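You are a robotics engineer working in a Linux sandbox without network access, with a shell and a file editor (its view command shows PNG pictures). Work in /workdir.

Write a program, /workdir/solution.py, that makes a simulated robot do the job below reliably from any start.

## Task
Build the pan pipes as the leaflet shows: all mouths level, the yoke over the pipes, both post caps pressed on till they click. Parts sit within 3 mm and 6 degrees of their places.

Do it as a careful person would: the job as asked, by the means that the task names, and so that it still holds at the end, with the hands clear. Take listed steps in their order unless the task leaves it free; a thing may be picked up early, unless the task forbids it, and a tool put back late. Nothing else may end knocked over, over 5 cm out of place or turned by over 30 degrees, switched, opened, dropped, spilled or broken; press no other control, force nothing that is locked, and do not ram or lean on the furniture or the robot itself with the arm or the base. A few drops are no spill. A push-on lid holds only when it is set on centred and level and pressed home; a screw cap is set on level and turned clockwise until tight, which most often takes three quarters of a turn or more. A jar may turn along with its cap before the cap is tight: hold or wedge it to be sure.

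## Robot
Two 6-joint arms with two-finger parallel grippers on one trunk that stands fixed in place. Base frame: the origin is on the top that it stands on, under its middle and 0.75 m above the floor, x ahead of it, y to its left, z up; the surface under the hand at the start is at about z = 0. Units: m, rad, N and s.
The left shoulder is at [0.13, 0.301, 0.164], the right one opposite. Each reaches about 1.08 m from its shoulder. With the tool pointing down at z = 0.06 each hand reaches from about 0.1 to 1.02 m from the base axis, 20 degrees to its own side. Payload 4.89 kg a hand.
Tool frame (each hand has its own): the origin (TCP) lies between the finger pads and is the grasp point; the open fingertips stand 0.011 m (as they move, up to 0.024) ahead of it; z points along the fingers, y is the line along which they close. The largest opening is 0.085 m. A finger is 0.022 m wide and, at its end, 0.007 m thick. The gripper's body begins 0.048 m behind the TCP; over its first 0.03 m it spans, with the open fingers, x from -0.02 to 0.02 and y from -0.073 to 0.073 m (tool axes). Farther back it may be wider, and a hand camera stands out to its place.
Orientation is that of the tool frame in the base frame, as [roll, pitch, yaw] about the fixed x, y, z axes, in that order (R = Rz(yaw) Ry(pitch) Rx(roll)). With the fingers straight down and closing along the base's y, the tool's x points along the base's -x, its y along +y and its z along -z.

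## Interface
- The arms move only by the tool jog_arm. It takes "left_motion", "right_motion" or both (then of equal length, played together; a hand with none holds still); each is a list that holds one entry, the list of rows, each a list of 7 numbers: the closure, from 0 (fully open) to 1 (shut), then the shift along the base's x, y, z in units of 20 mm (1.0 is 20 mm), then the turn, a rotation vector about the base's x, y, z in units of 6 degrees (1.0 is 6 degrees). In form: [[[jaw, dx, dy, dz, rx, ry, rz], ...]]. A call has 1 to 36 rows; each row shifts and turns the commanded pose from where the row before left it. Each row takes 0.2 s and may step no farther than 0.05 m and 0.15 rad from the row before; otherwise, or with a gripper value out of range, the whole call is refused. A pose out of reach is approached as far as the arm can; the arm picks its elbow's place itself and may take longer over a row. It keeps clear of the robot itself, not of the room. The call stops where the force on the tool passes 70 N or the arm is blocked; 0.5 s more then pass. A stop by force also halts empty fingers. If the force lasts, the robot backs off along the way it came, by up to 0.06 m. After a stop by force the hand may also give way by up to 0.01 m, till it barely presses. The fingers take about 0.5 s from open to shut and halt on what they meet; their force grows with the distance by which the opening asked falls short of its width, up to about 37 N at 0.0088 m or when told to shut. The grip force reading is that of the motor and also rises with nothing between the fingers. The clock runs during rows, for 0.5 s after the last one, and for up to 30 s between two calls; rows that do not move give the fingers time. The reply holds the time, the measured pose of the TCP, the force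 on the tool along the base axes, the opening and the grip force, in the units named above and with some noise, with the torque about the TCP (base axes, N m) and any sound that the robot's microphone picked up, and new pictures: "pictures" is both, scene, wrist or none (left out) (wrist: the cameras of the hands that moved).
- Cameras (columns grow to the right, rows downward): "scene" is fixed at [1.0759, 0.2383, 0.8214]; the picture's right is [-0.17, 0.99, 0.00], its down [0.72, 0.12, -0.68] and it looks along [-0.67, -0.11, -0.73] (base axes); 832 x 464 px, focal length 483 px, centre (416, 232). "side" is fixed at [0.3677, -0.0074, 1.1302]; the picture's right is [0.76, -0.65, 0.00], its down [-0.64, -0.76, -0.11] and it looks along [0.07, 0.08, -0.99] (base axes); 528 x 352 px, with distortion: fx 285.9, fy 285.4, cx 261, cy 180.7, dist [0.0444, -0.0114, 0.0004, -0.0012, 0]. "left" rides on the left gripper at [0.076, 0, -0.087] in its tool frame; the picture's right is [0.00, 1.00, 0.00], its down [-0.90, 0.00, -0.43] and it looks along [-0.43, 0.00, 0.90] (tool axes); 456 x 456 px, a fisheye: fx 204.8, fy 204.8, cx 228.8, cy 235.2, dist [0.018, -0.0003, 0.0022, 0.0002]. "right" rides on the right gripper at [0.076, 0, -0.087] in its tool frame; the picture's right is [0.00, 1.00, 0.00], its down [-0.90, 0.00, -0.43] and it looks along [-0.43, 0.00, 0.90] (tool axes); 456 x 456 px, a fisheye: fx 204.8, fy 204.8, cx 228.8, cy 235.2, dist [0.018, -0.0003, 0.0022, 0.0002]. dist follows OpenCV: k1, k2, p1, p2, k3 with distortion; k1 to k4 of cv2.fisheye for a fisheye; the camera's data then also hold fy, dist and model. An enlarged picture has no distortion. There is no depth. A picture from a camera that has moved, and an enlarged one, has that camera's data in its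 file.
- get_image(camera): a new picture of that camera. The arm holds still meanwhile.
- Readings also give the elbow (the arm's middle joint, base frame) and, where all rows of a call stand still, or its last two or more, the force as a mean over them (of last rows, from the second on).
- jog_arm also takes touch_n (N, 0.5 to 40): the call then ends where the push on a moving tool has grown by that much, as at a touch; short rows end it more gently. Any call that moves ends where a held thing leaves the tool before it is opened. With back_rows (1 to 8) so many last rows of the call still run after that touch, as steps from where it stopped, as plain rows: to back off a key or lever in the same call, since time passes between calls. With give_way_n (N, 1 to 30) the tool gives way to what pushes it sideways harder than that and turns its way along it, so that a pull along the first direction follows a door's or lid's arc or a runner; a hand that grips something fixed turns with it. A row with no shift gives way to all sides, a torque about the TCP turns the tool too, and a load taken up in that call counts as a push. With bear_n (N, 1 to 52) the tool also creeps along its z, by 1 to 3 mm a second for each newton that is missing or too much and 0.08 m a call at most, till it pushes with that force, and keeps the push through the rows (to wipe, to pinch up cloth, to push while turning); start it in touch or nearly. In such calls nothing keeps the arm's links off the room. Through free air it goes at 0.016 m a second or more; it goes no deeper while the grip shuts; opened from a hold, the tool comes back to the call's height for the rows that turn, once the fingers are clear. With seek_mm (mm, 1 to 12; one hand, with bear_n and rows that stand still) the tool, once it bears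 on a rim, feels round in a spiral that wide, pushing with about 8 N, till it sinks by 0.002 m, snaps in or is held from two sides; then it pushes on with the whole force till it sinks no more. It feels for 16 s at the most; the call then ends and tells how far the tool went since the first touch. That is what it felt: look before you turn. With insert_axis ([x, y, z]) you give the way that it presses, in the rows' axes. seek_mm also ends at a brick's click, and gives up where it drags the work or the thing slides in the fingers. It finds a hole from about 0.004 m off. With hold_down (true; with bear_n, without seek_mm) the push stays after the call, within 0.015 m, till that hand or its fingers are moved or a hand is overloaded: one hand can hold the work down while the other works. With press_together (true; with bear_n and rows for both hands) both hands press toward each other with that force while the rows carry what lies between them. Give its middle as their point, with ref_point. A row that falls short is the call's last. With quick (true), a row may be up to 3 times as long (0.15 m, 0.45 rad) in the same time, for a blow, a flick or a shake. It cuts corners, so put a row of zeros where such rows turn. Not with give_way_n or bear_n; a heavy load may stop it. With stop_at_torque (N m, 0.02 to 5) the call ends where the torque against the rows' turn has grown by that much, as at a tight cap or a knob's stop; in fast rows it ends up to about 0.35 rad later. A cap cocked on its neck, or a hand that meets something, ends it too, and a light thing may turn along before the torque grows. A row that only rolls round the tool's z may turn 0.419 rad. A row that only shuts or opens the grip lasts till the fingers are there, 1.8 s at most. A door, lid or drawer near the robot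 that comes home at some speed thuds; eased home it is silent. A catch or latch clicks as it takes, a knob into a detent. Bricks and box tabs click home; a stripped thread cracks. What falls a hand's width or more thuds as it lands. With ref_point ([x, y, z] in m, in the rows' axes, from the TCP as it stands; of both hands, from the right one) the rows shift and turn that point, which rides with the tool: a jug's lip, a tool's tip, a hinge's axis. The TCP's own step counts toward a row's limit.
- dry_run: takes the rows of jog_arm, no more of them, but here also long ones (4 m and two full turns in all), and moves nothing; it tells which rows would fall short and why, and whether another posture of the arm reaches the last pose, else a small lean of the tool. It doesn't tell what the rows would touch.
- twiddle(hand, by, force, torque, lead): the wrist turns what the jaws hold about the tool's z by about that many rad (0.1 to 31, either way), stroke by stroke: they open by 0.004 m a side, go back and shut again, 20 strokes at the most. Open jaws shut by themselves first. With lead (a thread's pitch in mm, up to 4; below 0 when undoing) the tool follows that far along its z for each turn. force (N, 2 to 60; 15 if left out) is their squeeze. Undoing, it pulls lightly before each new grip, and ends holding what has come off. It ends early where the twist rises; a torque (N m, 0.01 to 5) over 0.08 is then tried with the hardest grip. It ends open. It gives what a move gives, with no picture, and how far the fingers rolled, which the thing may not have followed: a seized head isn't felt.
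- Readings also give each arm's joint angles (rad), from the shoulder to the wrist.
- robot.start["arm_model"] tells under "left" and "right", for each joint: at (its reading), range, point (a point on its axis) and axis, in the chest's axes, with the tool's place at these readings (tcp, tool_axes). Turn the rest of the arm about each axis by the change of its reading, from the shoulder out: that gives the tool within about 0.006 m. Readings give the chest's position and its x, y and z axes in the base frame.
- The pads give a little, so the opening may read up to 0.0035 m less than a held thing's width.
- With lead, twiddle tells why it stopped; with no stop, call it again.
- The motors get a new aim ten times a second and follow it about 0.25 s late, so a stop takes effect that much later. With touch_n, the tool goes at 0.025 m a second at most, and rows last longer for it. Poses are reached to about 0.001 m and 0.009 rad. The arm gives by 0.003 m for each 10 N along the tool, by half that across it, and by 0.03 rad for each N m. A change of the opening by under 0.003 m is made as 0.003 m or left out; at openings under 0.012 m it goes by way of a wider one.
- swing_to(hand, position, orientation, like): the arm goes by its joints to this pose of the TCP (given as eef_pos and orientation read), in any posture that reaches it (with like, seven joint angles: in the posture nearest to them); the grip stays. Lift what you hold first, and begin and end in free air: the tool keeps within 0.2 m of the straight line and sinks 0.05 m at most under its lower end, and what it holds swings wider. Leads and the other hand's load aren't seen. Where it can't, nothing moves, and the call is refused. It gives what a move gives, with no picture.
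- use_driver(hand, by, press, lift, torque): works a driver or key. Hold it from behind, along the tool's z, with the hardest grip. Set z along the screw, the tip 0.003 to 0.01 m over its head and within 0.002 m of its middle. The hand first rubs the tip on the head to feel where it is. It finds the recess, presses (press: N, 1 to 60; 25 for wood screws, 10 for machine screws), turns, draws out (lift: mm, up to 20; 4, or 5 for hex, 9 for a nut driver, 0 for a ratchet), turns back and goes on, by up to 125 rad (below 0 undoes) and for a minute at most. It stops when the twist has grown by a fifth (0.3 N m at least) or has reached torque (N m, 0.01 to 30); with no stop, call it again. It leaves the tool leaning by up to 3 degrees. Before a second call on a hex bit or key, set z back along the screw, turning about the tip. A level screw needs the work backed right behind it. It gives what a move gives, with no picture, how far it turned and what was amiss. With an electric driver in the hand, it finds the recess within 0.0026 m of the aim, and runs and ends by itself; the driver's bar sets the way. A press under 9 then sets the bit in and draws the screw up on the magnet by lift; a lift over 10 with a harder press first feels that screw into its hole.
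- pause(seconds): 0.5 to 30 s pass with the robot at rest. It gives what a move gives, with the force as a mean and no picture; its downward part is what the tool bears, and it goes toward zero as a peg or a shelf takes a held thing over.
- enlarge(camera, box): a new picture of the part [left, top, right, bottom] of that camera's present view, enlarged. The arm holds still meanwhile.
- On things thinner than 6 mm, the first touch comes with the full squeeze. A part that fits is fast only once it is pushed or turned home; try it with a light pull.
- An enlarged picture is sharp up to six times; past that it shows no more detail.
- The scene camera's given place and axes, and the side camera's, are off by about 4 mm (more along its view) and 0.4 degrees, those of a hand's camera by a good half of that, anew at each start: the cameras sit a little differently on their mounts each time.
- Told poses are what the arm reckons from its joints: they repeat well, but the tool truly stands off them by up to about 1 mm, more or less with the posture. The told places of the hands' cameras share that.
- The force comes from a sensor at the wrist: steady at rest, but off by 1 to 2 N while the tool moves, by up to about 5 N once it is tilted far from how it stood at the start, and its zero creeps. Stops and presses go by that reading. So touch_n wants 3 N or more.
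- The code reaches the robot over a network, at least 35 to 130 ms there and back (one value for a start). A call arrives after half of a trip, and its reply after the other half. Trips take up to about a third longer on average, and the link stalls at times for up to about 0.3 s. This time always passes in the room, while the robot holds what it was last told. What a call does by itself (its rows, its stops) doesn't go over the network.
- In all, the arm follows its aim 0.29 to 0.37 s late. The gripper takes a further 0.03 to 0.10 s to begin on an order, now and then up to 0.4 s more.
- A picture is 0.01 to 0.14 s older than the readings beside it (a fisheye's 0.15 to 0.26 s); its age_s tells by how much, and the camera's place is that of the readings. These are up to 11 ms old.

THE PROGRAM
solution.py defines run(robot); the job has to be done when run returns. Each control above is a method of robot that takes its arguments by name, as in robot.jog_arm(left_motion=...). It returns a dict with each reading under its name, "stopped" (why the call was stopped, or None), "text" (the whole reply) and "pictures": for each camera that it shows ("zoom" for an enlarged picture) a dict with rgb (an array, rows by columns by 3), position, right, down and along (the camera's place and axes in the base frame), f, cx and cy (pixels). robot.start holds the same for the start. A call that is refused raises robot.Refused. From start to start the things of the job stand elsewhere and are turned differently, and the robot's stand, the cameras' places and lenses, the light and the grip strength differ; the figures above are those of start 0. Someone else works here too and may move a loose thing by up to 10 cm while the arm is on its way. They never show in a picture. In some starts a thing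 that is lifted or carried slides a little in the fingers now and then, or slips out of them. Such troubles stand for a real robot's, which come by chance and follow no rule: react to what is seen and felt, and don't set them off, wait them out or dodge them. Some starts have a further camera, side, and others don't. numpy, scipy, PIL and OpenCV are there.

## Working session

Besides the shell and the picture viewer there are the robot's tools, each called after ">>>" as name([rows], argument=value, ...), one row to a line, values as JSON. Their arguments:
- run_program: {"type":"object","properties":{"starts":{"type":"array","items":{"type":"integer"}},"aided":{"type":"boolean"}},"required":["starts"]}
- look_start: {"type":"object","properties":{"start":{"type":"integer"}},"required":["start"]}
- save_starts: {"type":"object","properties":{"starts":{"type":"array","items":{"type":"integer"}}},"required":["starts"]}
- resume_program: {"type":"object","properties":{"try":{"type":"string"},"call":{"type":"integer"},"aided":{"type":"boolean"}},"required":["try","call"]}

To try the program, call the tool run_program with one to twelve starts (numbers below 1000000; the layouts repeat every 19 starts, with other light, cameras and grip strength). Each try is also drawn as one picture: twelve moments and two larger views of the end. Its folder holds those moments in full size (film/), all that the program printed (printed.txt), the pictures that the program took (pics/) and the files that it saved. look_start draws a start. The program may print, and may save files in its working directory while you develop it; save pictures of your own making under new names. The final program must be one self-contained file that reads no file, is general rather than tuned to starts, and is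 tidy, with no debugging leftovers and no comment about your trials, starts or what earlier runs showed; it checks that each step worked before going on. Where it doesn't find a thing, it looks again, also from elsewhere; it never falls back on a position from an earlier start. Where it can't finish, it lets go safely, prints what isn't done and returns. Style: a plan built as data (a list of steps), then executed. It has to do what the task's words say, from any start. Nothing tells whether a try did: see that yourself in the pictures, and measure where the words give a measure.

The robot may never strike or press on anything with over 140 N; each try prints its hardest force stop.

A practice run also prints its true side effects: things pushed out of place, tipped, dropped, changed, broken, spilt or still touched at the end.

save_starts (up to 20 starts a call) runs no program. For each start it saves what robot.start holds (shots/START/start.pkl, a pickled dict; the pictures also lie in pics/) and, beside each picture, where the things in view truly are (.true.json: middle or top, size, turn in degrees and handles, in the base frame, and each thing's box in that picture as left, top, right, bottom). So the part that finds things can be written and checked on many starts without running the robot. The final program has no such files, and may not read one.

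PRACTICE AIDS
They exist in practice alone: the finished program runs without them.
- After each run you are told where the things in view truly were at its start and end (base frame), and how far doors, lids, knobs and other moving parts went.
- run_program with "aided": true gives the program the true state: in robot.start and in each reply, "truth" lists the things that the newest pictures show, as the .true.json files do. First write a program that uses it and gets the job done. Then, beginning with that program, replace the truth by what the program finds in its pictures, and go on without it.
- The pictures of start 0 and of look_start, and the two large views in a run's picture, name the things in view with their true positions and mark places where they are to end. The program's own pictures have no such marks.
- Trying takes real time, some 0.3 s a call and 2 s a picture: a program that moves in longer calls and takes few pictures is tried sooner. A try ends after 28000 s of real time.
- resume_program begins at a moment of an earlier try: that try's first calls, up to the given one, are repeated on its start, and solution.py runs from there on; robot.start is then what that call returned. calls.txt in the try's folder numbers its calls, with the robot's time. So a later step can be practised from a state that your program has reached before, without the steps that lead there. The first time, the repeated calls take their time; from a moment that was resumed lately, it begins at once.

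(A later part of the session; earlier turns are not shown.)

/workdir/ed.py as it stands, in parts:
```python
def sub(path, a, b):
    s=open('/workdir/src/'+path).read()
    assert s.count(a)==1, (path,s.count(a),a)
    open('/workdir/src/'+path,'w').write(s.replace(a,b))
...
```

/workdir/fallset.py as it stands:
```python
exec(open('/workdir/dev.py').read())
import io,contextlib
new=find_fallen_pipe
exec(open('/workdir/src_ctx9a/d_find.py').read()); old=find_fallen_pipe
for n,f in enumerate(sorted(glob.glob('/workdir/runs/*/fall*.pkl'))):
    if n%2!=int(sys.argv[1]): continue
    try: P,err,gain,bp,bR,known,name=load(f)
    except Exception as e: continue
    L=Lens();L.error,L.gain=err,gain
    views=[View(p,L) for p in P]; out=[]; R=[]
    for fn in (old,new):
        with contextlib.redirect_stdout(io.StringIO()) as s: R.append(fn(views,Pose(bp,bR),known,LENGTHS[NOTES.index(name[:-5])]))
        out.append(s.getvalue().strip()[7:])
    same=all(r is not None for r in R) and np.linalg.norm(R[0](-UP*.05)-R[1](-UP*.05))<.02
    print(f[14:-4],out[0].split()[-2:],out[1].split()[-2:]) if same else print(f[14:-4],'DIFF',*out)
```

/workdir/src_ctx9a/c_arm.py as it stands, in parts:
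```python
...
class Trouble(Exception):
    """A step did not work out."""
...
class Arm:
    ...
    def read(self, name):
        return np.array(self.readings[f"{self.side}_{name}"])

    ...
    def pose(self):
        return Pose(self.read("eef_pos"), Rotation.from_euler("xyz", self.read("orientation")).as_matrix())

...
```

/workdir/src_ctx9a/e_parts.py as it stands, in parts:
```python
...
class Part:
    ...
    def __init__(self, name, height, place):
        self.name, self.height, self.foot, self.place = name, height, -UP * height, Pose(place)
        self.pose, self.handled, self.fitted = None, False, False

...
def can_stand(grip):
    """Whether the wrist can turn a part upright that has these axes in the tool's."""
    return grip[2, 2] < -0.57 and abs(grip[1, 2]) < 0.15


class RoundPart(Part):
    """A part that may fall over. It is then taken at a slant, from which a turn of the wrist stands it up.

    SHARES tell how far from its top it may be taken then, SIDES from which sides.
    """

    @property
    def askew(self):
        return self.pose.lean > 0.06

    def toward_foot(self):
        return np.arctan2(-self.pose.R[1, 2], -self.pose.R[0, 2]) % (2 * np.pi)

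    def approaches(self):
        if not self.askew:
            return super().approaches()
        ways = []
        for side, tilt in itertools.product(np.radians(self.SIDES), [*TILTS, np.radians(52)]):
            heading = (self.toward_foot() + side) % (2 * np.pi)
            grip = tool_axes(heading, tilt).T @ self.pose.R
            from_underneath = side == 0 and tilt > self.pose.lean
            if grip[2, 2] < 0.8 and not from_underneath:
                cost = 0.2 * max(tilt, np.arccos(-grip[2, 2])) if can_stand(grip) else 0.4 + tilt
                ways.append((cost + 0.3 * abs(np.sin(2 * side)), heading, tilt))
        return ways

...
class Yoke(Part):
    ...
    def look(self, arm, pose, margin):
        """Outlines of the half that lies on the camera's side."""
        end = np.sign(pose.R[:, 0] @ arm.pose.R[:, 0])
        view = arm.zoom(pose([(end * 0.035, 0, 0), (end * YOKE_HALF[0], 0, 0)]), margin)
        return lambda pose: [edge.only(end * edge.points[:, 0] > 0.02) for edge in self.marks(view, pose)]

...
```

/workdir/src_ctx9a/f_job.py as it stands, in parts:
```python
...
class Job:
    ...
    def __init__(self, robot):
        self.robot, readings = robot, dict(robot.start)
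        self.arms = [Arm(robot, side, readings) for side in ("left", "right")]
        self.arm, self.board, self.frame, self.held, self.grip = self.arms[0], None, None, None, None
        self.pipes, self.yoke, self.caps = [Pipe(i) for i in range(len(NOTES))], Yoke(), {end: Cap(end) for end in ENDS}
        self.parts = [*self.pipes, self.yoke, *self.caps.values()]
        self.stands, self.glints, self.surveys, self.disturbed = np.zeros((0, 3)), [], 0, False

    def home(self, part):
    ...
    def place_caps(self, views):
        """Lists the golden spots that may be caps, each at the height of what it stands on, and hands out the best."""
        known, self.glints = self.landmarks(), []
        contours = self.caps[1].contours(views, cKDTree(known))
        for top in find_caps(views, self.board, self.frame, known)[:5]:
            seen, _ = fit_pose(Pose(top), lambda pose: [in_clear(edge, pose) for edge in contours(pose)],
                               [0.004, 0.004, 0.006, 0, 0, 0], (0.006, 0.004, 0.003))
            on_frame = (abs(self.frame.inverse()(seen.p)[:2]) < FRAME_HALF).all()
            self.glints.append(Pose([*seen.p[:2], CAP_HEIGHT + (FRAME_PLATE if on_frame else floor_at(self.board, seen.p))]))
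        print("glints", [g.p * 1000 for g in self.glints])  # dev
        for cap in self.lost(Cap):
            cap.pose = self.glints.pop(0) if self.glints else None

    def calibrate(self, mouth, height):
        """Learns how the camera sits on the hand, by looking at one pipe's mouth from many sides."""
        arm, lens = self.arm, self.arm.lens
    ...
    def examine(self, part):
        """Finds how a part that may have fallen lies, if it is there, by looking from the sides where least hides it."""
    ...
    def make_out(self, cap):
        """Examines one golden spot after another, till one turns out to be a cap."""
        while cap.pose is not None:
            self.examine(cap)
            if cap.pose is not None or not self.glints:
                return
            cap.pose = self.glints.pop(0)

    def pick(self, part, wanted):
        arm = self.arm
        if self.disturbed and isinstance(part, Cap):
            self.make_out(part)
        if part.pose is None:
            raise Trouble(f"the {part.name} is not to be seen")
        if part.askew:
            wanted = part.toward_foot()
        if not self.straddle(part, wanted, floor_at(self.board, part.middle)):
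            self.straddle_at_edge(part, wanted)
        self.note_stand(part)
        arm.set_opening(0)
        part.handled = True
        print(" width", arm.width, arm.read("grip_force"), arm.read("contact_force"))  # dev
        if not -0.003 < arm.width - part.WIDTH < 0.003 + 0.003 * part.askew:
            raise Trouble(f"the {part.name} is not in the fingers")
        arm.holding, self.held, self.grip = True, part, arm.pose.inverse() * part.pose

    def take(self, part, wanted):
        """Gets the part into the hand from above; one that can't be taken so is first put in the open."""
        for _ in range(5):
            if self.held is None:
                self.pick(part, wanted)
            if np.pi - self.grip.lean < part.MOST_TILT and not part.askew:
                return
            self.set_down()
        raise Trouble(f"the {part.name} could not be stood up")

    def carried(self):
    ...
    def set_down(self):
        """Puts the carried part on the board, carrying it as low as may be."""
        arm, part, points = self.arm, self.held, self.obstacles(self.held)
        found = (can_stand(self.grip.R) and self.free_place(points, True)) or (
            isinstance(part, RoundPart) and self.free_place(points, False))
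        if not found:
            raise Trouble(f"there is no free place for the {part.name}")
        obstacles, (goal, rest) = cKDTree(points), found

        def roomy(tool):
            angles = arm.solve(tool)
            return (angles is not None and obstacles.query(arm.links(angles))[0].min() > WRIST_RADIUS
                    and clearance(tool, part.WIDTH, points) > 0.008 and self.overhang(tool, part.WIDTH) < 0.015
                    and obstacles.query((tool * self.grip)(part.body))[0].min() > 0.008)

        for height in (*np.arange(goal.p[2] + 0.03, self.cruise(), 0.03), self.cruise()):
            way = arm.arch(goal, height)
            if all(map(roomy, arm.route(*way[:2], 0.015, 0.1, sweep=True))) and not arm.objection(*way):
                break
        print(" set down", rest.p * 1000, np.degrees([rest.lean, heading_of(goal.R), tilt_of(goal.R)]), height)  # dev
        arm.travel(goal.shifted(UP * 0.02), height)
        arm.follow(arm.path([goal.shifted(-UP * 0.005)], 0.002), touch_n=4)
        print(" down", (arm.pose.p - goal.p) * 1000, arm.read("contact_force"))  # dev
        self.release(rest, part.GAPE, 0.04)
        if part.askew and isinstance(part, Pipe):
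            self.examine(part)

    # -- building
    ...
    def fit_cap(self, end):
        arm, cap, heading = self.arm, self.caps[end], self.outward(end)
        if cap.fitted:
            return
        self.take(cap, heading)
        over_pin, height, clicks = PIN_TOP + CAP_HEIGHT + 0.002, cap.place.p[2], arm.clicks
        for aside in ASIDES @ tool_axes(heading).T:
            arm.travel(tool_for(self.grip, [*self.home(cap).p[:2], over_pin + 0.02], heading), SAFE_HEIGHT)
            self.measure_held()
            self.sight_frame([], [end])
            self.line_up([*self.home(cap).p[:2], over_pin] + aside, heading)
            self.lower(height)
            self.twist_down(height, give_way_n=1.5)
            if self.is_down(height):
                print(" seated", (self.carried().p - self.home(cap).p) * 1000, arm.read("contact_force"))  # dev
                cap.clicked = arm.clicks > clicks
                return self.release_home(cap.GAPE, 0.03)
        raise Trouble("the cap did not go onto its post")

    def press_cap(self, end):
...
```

```bash
cd /workdir; awk '/^STEP 12/{f=1} f' runs/041_start123/log.txt | grep -v -E '^(find frame|frame|caps|  frame| miss)' | cut -c1-170 | head -130
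```

```text
STEP 12 put on the first cap 459.4
 grasp post cap 112 15 1.33 9.0 32.0
  cap [470.8 340.8  24. ] 1.0 1.0
  cap [470.7 340.8  24. ] 1.0 0.98
 width 0.0157 22.6 [-1.1 -0.4  0.1]
 set down [464.9 160.1  24. ] [ 0.  90.  14.9] 0.09704129770576336
   STOP 479.1 [477.6 267.3  96.5] [ 13.  108.8  39.5] [-0.2 -0.2 -1. ] [ 5. -2. -2.]
   SLIP 479.1 [477.6 267.3  96.5] stopped in row 5 (left hand): the held thing left the tool; the commanded pose is now the measured one
Trying to put on the first cap: the part slipped out of the fingers.
  caught post cap [-1.2  0.5 -0.7] 0.0 0.11
glints [array([487.9, 328. ,  24. ]), array([491.9, 245.3,  24. ]), array([390.1, 191.5,  37. ]), array([362.2, 193.6,  37. ]), array([391.6, 241.8,  37. ])]
  attitude [487.7 328.6  17.6] 89.99999999999999 0.3 [35. 27. 78. 61. 33. 20. 17. 31. 43. 31. 24. 19. 22. 48. 52. 48. 19. 13. 24. 39. 47. 28. 23. 22. 34. 60.]
 grasp post cap 179 0 1.09 9.0 32.0
  lying 1.0
  lying 0.98
 width 0.0151 22.9 [-0.1 -0.7  1.1]
 set down [464.9 152.6  17. ] [90. 90. -0.] 0.09447712206949907
   STOP 570.2 [465.2 159.3  34.9] [ 0.2 -0.7  5.4] [ 0.2 -0.7  0.7] [12.  2.  2.]
 down [ 0.2 -0.7  0.4] [ 0.2 -0.7  0.7]
  attitude [464.9 159.2  16.3] 89.99999999999999 0.3 [40. 32. 45. 33. 18. 16. 21. 32. 36. 32. 25. 26. 17. 41. 45. 34. 20. 15. 26. 66. 68. 63. 24. 23. 22. 37.]
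 grasp post cap 180 0 0.65 9.0 32.0
  lying 1.0
  lying 1.0
 width 0.0148 22.8 [-0.2 -0.5  0.8]
 set down [465.   92.6  17.1] [ 89.8 180.2  -0. ] 0.06558737982102361
   STOP 605.5 [464.8  99.3  56.4] [-0.3 -0.4  0.8] [-0.1 -0.6  0.7] [ 7. -3.  2.]
   SLIP 605.5 [464.8  99.3  56.4] stopped in row 5 (left hand): the held thing left the tool; the commanded pose is now the measured one
Trying to put on the first cap: the part slipped out of the fingers.
  caught post cap [-1.8  0.7  7.5] 0.0 0.16
glints [array([491.9, 245.9,  24. ]), array([465. , 116.5,  24. ]), array([371.1, 193.3,  37. ]), array([390.8, 425.2,  37. ]), array([329.1, 192.7,  37. ])]
  attitude [490.9 246.   16.7] 0.0 0.3 [85. 77. 44. 40. 36. 35. 33. 37. 36. 33. 29. 34. 35. 38. 40. 39. 35. 37. 32. 32. 34. 32. 35. 40. 38. 42.]
 grasp post cap 180 0 0.3 9.0 32.0
  cap [490.9 245.9  24. ] 1.0 1.0
  cap [491.  245.9  24. ] 1.0 1.0
 width 0.0151 23.4 [-0.1  0.   0.4]
 held 21 [-0.3  0.8 -2.3] [0. 0. 0.] [-0.3  0.8 -2.3] 1.0 0.0157 0 0
   STOP 690.8 [359.7 416.6 198.6] [0.  0.5 8.4] [ 0.1 -1.   0.1] [ 7. -1.  3.]
 lower [359.9 416.7 185. ] [ 0.1 -1.   0.1] [ 7. -1.  3.]
 after [360.  416.6 163.9] 0.9 [-0.3 -0.5  3.1] 0.4
 seated [0.1 0.5 0.9] [-0.3 -0.5  3.1]
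  cap [359.7 415.5 178. ] 0.83 0.86
STEP 13 press the first cap till it clicks 699.8
 press 10 [0.2 0.1 1. ] [-1.7 -1.4 11.7]
 press 25 [ 0.4 -0.   0.8] [-4.6 -2.8 24.4]
   HEARD snap 711.2 [360.2 416.  201.8]
 press 38 [ 0.4 -0.1 -0.2] [-7.7 -3.8 37.6]
   again [ -0.7  -0.1 -13.8]
  cap [360.2 415.7 178. ] 0.88 0.91
STEP 14 put on the second cap 716.7
  attitude [465.5 115.8  17. ] 89.99999999999999 0.3 [35. 26. 47. 43. 20. 19. 26. 33. 36. 39. 29. 25. 17. 26. 53. 48. 19. 20. 23. 58. 67. 67. 37. 22. 24. 25.]
 grasp post cap 185 0 0.65 9.0 32.0
  lying 0.97
  lying 0.99
 width 0.0151 23.0 [0.  0.  0.9]
 set down [464.9  92.6  17.1] [ 89.8 180.   -0.2] 0.06437647764686369
   STOP 752.4 [464.4 100.4  34.4] [-0.4  0.4  5. ] [ 0.5 -0.7  0.8] [6. 2. 3.]
 down [-0.4  0.4  0. ] [ 0.5 -0.7  0.8]
  attitude [465.  100.1  16.7] 89.99999999999999 0.3 [33. 27. 46. 28. 19. 18. 22. 33. 31. 28. 26. 23. 18. 37. 48. 33. 19. 18. 26. 63. 66. 55. 27. 18. 22. 38.]
 grasp post cap 179 0 0.65 9.0 32.0
  lying 1.0
  lying 1.0
 width 0.0148 23.3 [-0.1 -0.4  0.8]
 set down [464.7  92.6  17. ] [ 90.  178.7   0.1] 0.06508017160028365
   STOP 788.5 [464.9  99.7  34.4] [ 0.2 -0.   4.3] [ 0.  -0.1  1. ] [2. 1. 3.]
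 down [ 0.2 -0.  -0.7] [ 0.  -0.1  1. ]
  attitude [465.1  99.4  16.8] 89.99999999999999 0.3 [37. 22. 53. 36. 15. 18. 23. 34. 28. 29. 23. 18. 19. 36. 50. 33. 17. 22. 26. 70. 74. 58. 27. 20. 22. 34.]
 grasp post cap 178 0 0.65 9.0 32.0
  lying 1.0
  lying 1.0
 width 0.0148 23.0 [0.1 0.4 0.9]
 set down [464.7  92.6  17.1] [ 89.7 178.6   0.2] 0.06526593876464495
   STOP 826.6 [464.8 100.2  35.1] [0.2 0.3 4.8] [ 0.1 -0.2  1.1] [2. 1. 2.]
 down [ 0.2  0.3 -0.2] [ 0.1 -0.2  1.1]
  attitude [464.9 100.1  16.9] 89.99999999999999 0.3 [39. 31. 50. 26. 20. 19. 28. 35. 34. 33. 20. 19. 19. 31. 48. 36. 17. 19. 25. 68. 72. 59. 25. 18. 21. 42.]
 grasp post cap 178 0 0.65 9.0 32.0
  lying 1.0
  lying 1.0
 width 0.0148 23.2 [-0.1 -0.1  0.6]
 set down [464.7  92.6  17. ] [ 90.  178.2  -0.2] 0.06449077546218365
   STOP 862.6 [463.7  99.4  34.4] [-0.4 -0.3  4.9] [-0.1  0.   1.5] [ 1. -3.  4.]
 down [-0.4 -0.3 -0.1] [-0.1  0.   1.5]
  attitude [464.5  99.2  17.1] 89.99999999999999 0.3 [35. 30. 48. 29. 18. 21. 23. 36. 33. 29. 24. 23. 19. 35. 50. 32. 13. 21. 26. 72. 75. 63. 23. 22. 19. 42.]
 grasp post cap 178 0 0.65 9.0 32.0
  lying 1.0
  lying 1.0
 width 0.0148 22.6 [-0.3  0.   0.5]
 set down [464.7  92.6  17. ] [ 90.1 178.3  -0.2] 0.06496226725462832
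   STOP 898.1 [463.6 100.   35. ] [-0.6 -0.   5. ] [0.1 0.1 1.2] [-1.  0.  3.]
 down [-0.6 -0.   0. ] [0.1 0.1 1.2]
Trying to put on the second cap: the post cap could not be stood up.
  caught post cap [-2.1  0.2  7.7] 0.0 0.12
glints [array([463.9, 100.5,  24. ]), array([355.4, 193.9,  37. ]), array([391. , 193.8,  37. ]), array([391.4, 425.1,  37. ]), array([391.7, 226.1,  37. ])]
  attitude [464.4  99.7  17.4] 89.99999999999999 0.3 [35. 29. 50. 28. 21. 19. 25. 28. 27. 24. 26. 23. 19. 30. 50. 31. 18. 19. 29. 69. 71. 54. 24. 18. 19. 43.]
 grasp post cap 178 0 0.65 9.0 32.0
  lying 1.0
  lying 1.0
 width 0.0148 22.6 [-0.4  0.5  1. ]
 set down [464.7  92.6  17.1] [ 89.8 177.9  -0.1] 0.06552562683082078
   STOP 984.0 [464.8 100.3  35.8] [-0.   0.1  5.3] [-0.1 -0.1  1.4] [ 2. -3.  3.]
 down [-0.   0.1  0.3] [-0.1 -0.1  1.4]
  attitude [464.9 100.3  17.3] 89.99999999999999 0.3 [38. 29. 51. 27. 16. 22. 25. 32. 31. 31. 27. 21. 22. 41. 50. 27. 18. 19. 30. 72. 75. 56. 24. 16. 20. 39.]
 grasp post cap 178 0 0.65 9.0 32.0
  lying 1.0
  lying 1.0
 width 0.0148 23.2 [0.  0.1 0.2]
 set down [464.7  92.6  17.1] [ 89.8 177.9   0.1] 0.06523212083172861
   STOP 1022.1 [464.7  99.7  35.2] [-0.1 -0.2  5. ] [0.2 0.  1. ] [1. 3. 2.]
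 down [-0.1 -0.2 -0. ] [0.2 0.  1. ]
  attitude [464.9  99.6  17. ] 89.99999999999999 0.3 [35. 29. 49. 25. 20. 21. 28. 33. 35. 31. 19. 19. 19. 37. 47. 32. 20. 18. 27. 72. 71. 60. 25. 18. 18. 37.]
 grasp post cap 86 52 0.79 9.0 32.0
  lying 1.0
  lying 1.0
 width 0.0157 22.1 [-2.  -0.6 -3.6]
 set down [465. -17.  24.] [  0.  90. -15.] 0.06696987112036623
   STOP 1062.1 [464.9  -6.8  37.2] [0.2 0.3 5.2] [1.  0.3 2.2] [-2. 12.  2.]
 down [0.2 0.3 0.2] [1.  0.3 2.2]
  attitude [464.4 -16.2  16.8] 0.0 0.3 [73. 43. 42. 38. 32. 30. 36. 34. 34. 29. 31. 26. 31. 39. 38. 34. 34. 31. 29. 33. 35. 34. 32. 36. 35. 37.]
 grasp post cap 225 0 0.18 9.0 32.0
  cap [464.5 -16.2  24. ] 1.0 0.98
  cap [464.5 -16.1  24. ] 1.0 1.0
 width 0.016 22.9 [0.1 0.  0.4]
 held 22 [-0.5  0.4 -0.2] [0. 0. 0.] [-0.5  0.4 -0.2] 1.0 0.0157 0 0
   STOP 1107.5 [360.  204.  191.1] [-0.2  0.5  2.2] [0.3 0.1 1.3] [-2.  1.  3.]
 lower [360.  204.3 179.2] [0.3 0.1 1.3] [-2.  1.  3.]
 seated [0.  0.2 1.2] [0.3 0.1 1.3]
  cap [360.  204.8 178. ] 0.86 0.83
STEP 15 press the second cap till it clicks 1110.8
 press 10 [ 0.1 -0.4  1.1] [-0.2  0.9 10.4]
 press 25 [ 0.2 -0.7  0.8] [-3.6  2.4 26. ]
   HEARD snap 1122.2 [360.2 203.7 201.8]
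```

```bash
cd /workdir && awk '/^STEP 14/{f=1} f' runs/041_start119/log.txt | grep -v -E '^(find frame|frame|caps|  frame| miss|  lying|   STOP)' | cut -c1-165 | head -50; grep -h -m1 -i sharpener -A12 shots/5/pics/000_scene.true.json | tr -d ' \n' | cut -c1-300; awk '/^STEP 11/{f=1} /^STEP 12/{exit} f' runs/041_start119/log.txt | grep -E 'glints|SLIP|find yoke'; grep -m1 glints runs/041_start119/log.txt
```

```text
STEP 14 put on the second cap 571.7
  attitude [171.4 272.2  14.1] 180.0 0.3 [50. 52. 27. 26. 22. 23. 23. 34. 37. 30. 24. 18. 21. 24. 29. 32. 22. 25. 27. 29. 29. 33. 26. 25. 20. 25.]
 grasp post cap 135 38 1.61 9.0 32.0
 width 0.0156 37.1 [-1.3 -0.3  0.9]
 set down [265.3 184.1  15.2] [127.  90. -15.] 0.06879282197708457
 down [ 0.4  0.8 -2.1] [ 0.5  0.7 -0.4]
  attitude [265.9 196.7  19.9] 89.99999999999999 0.3 [18. 23. 29. 21. 18. 20. 23. 21. 27. 22. 19. 18. 23. 37. 43. 20. 18. 19. 27. 29. 25. 22. 19. 18. 19. 33.]
 grasp post cap 82 0 0.65 9.0 32.0
 width 0.0156 38.5 [-0.3  0.2  0.9]
 set down [257.9 130.1  17. ] [90.1 90.  -0.1] 0.06582784525219773
 down [-0.2 -0.2  2.8] [0.4 0.4 0.8]
  attitude [264.4 131.6  16.9] 89.99999999999999 0.3 [39. 36. 49. 33. 21. 19. 26. 57. 74. 58. 25. 17. 19. 36. 51. 21. 18. 20. 21. 22. 37. 25. 24. 18. 15. 26.]
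 grasp post cap 270 0 0.65 9.0 32.0
 width 0.0153 38.0 [0.3 0.1 0.2]
 set down [209.1 156.4  17. ] [ 90.  240.   -0.2] 0.0651970231724372
 down [0.2 0.1 0. ] [0.1 0.3 0.6]
  attitude [205.  150.4  17.5] 89.99999999999999 0.3 [20. 24. 17. 16. 22. 54. 58. 56. 23. 23. 18. 34. 29. 28. 21. 15. 25. 36. 45. 33. 21. 15. 17. 28. 30. 32.]
 grasp post cap 239 45 0.41 9.0 32.0
 width 0.0156 37.7 [ 0.9  1.3 -0.2]
 set down [203.5 146.7  24. ] [  0. 240. -15.] 0.0672324570981491
 down [0.4 0.2 0.6] [ 0.  -0.2  0.8]
  attitude [201.9 146.4  17.7] 0.0 0.3 [82. 78. 44. 40. 33. 34. 35. 32. 35. 38. 31. 35. 33. 36. 42. 35. 33. 31. 33. 28. 37. 38. 29. 34. 35. 41.]
 grasp post cap 270 0 0.16 9.0 32.0
  cap [201.8 146.5  24. ] 1.0 1.0
  cap [202.1 146.6  24. ] 1.0 1.0
 width 0.0156 38.2 [-0.1  0.4  1.1]
   SLIP 769.7 [201.6 146.3 153.7] stopped in row 4 (left hand): the held thing left the tool; the commanded pose is now the measured one
Trying to put on the second cap: the part slipped out of the fingers.
  caught post cap [0. 0. 0.] 0.0 0.0
glints [array([187.6, 170.7,  24. ]), array([368.1,  43.2,  37. ]), array([329.1,  44.1,  37. ]), array([390.8, 275.8,  37. ]), array([161.3,  90.7,  24. ])]
  attitude [187.3 171.4  16.3] 180.0 0.3 [44. 58. 34. 31. 22. 23. 25. 24. 34. 36. 28. 21. 23. 28. 39. 35. 24. 17. 16. 29. 33. 32. 22. 17. 20. 20.]
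 grasp post cap 105 38 1.46 9.0 32.0
 width 0.0156 37.5 [-0.9 -0.1  1.4]
 set down [247.  124.3  15.2] [126.9 105.1 -15. ] 0.06803711961878112
   SLIP 852.0 [242.3 143.1  59.3] stopped in row 11 (left hand): the held thing left the tool; the commanded pose is now the measured one
Trying to put on the second cap: the part slipped out of the fingers.
  caught post cap [0. 0. 0.] 0.0 0.0
glints [array([253.4, 129.5,  24. ]), array([391.2,  42.6,  37. ]), array([364.5,  42.5,  37. ]), array([390.6, 276.9,  37. ]), array([158.2,  47.7,  24. ])]
  attitude [252.8 129.5  17.4] 89.99999999999999 0.3 [41. 30. 42. 38. 23. 20. 19. 28. 46. 37. 22. 20. 19. 57. 76. 70. 27. 19. 17. 33. 45. 29. 18. 19. 20. 26.]
 grasp post cap 2 38 0.43 9.0 32.0
 width 0.0153 38.4 [ 0.3 -0.1  0.9]
 set down [189.9 130.   24. ] [  0.    1.7 -15. ] 0.06882798296425355
 down [-0.5  0.2  0.4] [0.4 0.1 1. ]
  attitude [191.  130.7  17.8] 0.0 0.3 [73. 68. 36. 41. 33. 31. 30. 32. 30. 36. 31. 31. 34. 29. 37. 42. 31. 29. 29. 30. 32. 39. 31. 31. 33. 31.]
 grasp post cap 270 0 0.17 9.0 32.0
  cap [190.8 131.   24. ] 1.0 1.0
  cap [190.9 131.6  24. ] 1.0 1.0
 width 0.0156 38.0 [ 0.9  0.5 -0.2]
 held 22 [-0.4 -0.1 -0.9] [0. 0. 0.] [-0.4 -0.1 -0.9] 1.0 0.0156 0 0
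 lower [360.4  54.7 185. ] [0.1 0.6 0.4] [-4.  1.  1.]
   SLIP 426.1 [214.  161.1  74.2] stopped in row 4 (left hand): the held thing left the tool; the commanded pose is now the measured one
find yoke [214.6 160.4  28.4] -89.94551660307555 0.5124902472407912 0.07886662 0.63625
glints [array([ 236.4, -100.1,   24. ]), array([172.4, 272.5,  24. ]), array([391.1,  45.9,  37. ]), array([364.2,  43.5,  37. ]), array([391.7,  87.7,  37. ])]
glints [array([ 236.4, -100.3,   24. ]), array([172. , 271.4,  24. ]), array([367.3,  43. ,  37. ]), array([313.2, 555.8,  24. ]), array([329. ,  43.7,  37. ])]
```

```bash
cd /workdir && grep -E 'attitude \[.*\] (0.0|180.0) ' runs/03[3-9]*/log.txt runs/04*/log.txt | cut -c6-100 ; cat examset.py | head -30; grep -h -i -A14 '"pencil sharp' shots/5/pics/000_scene.true.json | tr -d ' \n' | cut -c1-400
```

```text
033_start62/log.txt:  attitude [309.2 -85.7  17.2] 0.0 0.3 [81. 60. 38. 34. 33. 31. 33. 38. 30.
033_start62/log.txt:  attitude [171.6 272.1  17.8] 0.0 0.3 [62. 61. 28. 28. 26. 23. 25. 29. 37.
033_start62/log.txt:  attitude [224.5 169.6  17.7] 0.0 0.3 [78. 58. 44. 43. 33. 31. 37. 32. 32.
033_start63/log.txt:  attitude [263.  272.9  17. ] 0.0 0.3 [73. 37. 40. 43. 32. 34. 33. 35. 37.
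033_start63/log.txt:  attitude [156.9 231.8  17.1] 0.0 0.3 [61. 40. 30. 26. 26. 23. 27. 29. 29.
033_start63/log.txt:  attitude [205.1 168.5  16.9] 0.0 0.3 [77. 41. 38. 43. 27. 32. 33. 34. 41.
033_start66/log.txt:  attitude [380.7 -42.1  17.2] 0.0 0.3 [62. 53. 37. 31. 27. 30. 33. 31. 39.
034_start72/log.txt:  attitude [359.6 -32.1  17.2] 0.0 0.3 [75. 41. 38. 41. 34. 31. 29. 37. 38.
034_start74/log.txt:  attitude [320.4 488.3  17.1] 0.0 0.3 [75. 57. 44. 38. 32. 33. 35. 38. 33.
034_start74/log.txt:  attitude [268.6 466.8  16.9] 0.0 0.3 [74. 56. 36. 36. 31. 31. 29. 34. 32.
034_start74/log.txt:  attitude [223.1 660.   17.2] 0.0 0.3 [76. 60. 47. 41. 31. 31. 33. 38. 41.
034_start74/log.txt:  attitude [480.  -33.8  16.5] 0.0 0.3 [80. 55. 48. 43. 34. 28. 30. 36. 37.
037_start104/log.txt:  attitude [449.7 429.8  17.3] 0.0 0.3 [78. 48. 39. 38. 33. 34. 31. 35. 39
037_start104/log.txt:  attitude [442.9 659.7  17.6] 0.0 0.3 [77. 50. 42. 41. 31. 34. 32. 40. 39
037_start104/log.txt:  attitude [491.5 247.2  17. ] 0.0 0.3 [81. 65. 44. 37. 39. 38. 43. 41. 39
037_start106/log.txt:  attitude [ 449.3 -234.8   17.1] 0.0 0.3 [69. 47. 36. 34. 30. 27. 34. 34.
037_start106/log.txt:  attitude [169.   99.   16.7] 0.0 0.3 [84. 41. 49. 43. 28. 30. 30. 38. 36
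040_start112/log.txt:  attitude [479.2 -34.1  16.8] 0.0 0.3 [83. 49. 47. 39. 28. 33. 34. 36. 36
040_start113/log.txt:  attitude [181.7 415.6  17.3] 0.0 0.3 [74. 55. 34. 26. 31. 32. 33. 35. 36
040_start113/log.txt:  attitude [384.4 460.9  17.1] 0.0 0.3 [67. 39. 38. 34. 30. 27. 31. 32. 31
040_start113/log.txt:  attitude [237.5 -31.1  17.3] 0.0 0.3 [72. 43. 42. 42. 35. 33. 31. 40. 34
040_start116/log.txt:  attitude [435.6 494.1  17. ] 0.0 0.3 [75. 41. 42. 38. 32. 33. 31. 42. 43
040_start116/log.txt:  attitude [251.4  -7.7  16.8] 0.0 0.3 [76. 45. 43. 37. 31. 33. 29. 38. 43
041_start119/log.txt:  attitude [235.9 -99.6  17.7] 0.0 0.3 [84. 81. 47. 41. 30. 34. 32. 39. 41
041_start119/log.txt:  attitude [171.4 272.2  14.1] 180.0 0.3 [50. 52. 27. 26. 22. 23. 23. 34. 
041_start119/log.txt:  attitude [201.9 146.4  17.7] 0.0 0.3 [82. 78. 44. 40. 33. 34. 35. 32. 35
041_start119/log.txt:  attitude [187.3 171.4  16.3] 180.0 0.3 [44. 58. 34. 31. 22. 23. 25. 24. 
041_start119/log.txt:  attitude [191.  130.7  17.8] 0.0 0.3 [73. 68. 36. 41. 33. 31. 30. 32. 30
041_start123/log.txt:  attitude [490.9 246.   16.7] 0.0 0.3 [85. 77. 44. 40. 36. 35. 33. 37. 36
041_start123/log.txt:  attitude [464.4 -16.2  16.8] 0.0 0.3 [73. 43. 42. 38. 32. 30. 36. 34. 34
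exec(open('/workdir/dev.py').read())
import re,builtins
def exams(kind='cap'):
    out=[]
    for d in sorted(glob.glob('/workdir/runs/03*')):
        fs=sorted(glob.glob(d+'/exam*.pkl'),key=lambda f:int(re.findall(r'exam(\d+)',f)[0]))
        fs=[f for f in fs if load(f)]
        ls=[l for l in open(d+'/log.txt') if l.startswith('  attitude')]
        if len(fs)!=len(ls): print('skip',d,len(fs),len(ls)); continue
        if not glob.glob(d+'/held1.pkl'): continue
        e,g=load(d+'/held1.pkl')[3:5]
        for f,l in zip(fs,ls):
            v=[float(x) for x in re.findall(r'-?\d+\.?\d*(?:e-?\d+)?',l)]
            if (len(v)>20)!=(kind=='cap'): continue
            lens=Lens(); lens.error,lens.gain=e,g
            out.append((f[14:],[View(p,lens) for p in load(f)],np.array(v[:3])/1000,v[3],v[4:]))
    return out
```

```bash
cd /workdir && python3 - <<'E'
exec(open('/workdir/ed.py').read())
sub('e_parts.py','''    SHARES tell how far from its top it may be taken then, SIDES from which sides.
    """
''','''    SHARES tell how far from its top it may be taken then, SIDES from which sides. Where there is no room
    for that slant, it is first laid in the open.
    """

    laid = False
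''')
sub('e_parts.py','if can_stand(grip) else 0.4 + tilt','if can_stand(grip) else 0.4 + tilt + self.laid')
sub('f_job.py','''        part.handled = True
''','''        part.handled, part.laid = True, False
''')
sub('f_job.py','''        if part.askew and isinstance(part, Pipe):
            self.examine(part)
''','''        part.laid = part.askew
        if part.laid and isinstance(part, Pipe):
            self.examine(part)
''')
sub('f_job.py','''        self.stands, self.glints, self.surveys, self.disturbed = np.zeros((0, 3)), [], 0, False
''','''        self.stands, self.glints, self.untouched = np.zeros((0, 3)), [], []
        self.surveys, self.disturbed = 0, False
''')
sub('f_job.py','''            cap.pose = self.glints.pop(0) if self.glints else None
''','''            cap.pose = self.glints.pop(0) if self.glints else None
        if not any(part.handled for part in self.parts):
            self.untouched = [cap.pose.p for cap in self.caps.values() if cap.pose is not None]
''')
sub('f_job.py','''        """Examines one golden spot after another, till one turns out to be a cap."""
        while cap.pose is not None:
            self.examine(cap)
''','''        """Goes through the golden spots, till one is a cap that stands as at first, or turns out to be a cap."""
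        while cap.pose is not None:
            others = [place for place in self.untouched if np.linalg.norm(place - cap.pose.p) > 0.003]
            if len(others) == len(self.untouched):
                self.examine(cap)
            self.untouched = others
''')
sub('f_job.py','''        if self.disturbed and isinstance(part, Cap):
            self.make_out(part)
''','''        if isinstance(part, Cap):
            self.make_out(part)
''')
sub('f_job.py','''            if len(others) == len(self.untouched):
''','''            if self.disturbed and len(others) == len(self.untouched):
''')
sub('f_job.py','''        """Goes through the golden spots, till one is a cap that stands as at first, or turns out to be a cap."""
''','''        """After a mishap, examines one golden spot after another till one is a cap; an untouched cap needs no look."""
''')
sub('f_job.py','''        raise Trouble("the cap did not go onto its post")
''','''        self.set_down()
        raise Trouble("the cap did not go onto its post")
''')
sub('e_parts.py','''    laid = False

''','')
sub('e_parts.py','self.pose, self.handled, self.fitted = None, False, False','self.pose, self.handled, self.laid, self.fitted = None, False, False, False')
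E
grep -n -A12 'def make_out' src/f_job.py; sed -n '/^class RoundPart/,/def toward_foot/p' src/e_parts.py; ./build.sh dev/t2.py
```

```text
345:    def make_out(self, cap):
346-        """After a mishap, examines one golden spot after another till one is a cap; an untouched cap needs no look."""
347-        while cap.pose is not None:
348-            others = [place for place in self.untouched if np.linalg.norm(place - cap.pose.p) > 0.003]
349-            if self.disturbed and len(others) == len(self.untouched):
350-                self.examine(cap)
351-            self.untouched = others
352-            if cap.pose is not None or not self.glints:
353-                return
354-            cap.pose = self.glints.pop(0)
355-
356-    def pick(self, part, wanted):
357-        arm = self.arm
class RoundPart(Part):
    """A part that may fall over. It is then taken at a slant, from which a turn of the wrist stands it up.

    SHARES tell how far from its top it may be taken then, SIDES from which sides. Where there is no room
    for that slant, it is first laid in the open.
    """

    @property
    def askew(self):
        return self.pose.lean > 0.06

    def toward_foot(self):
```

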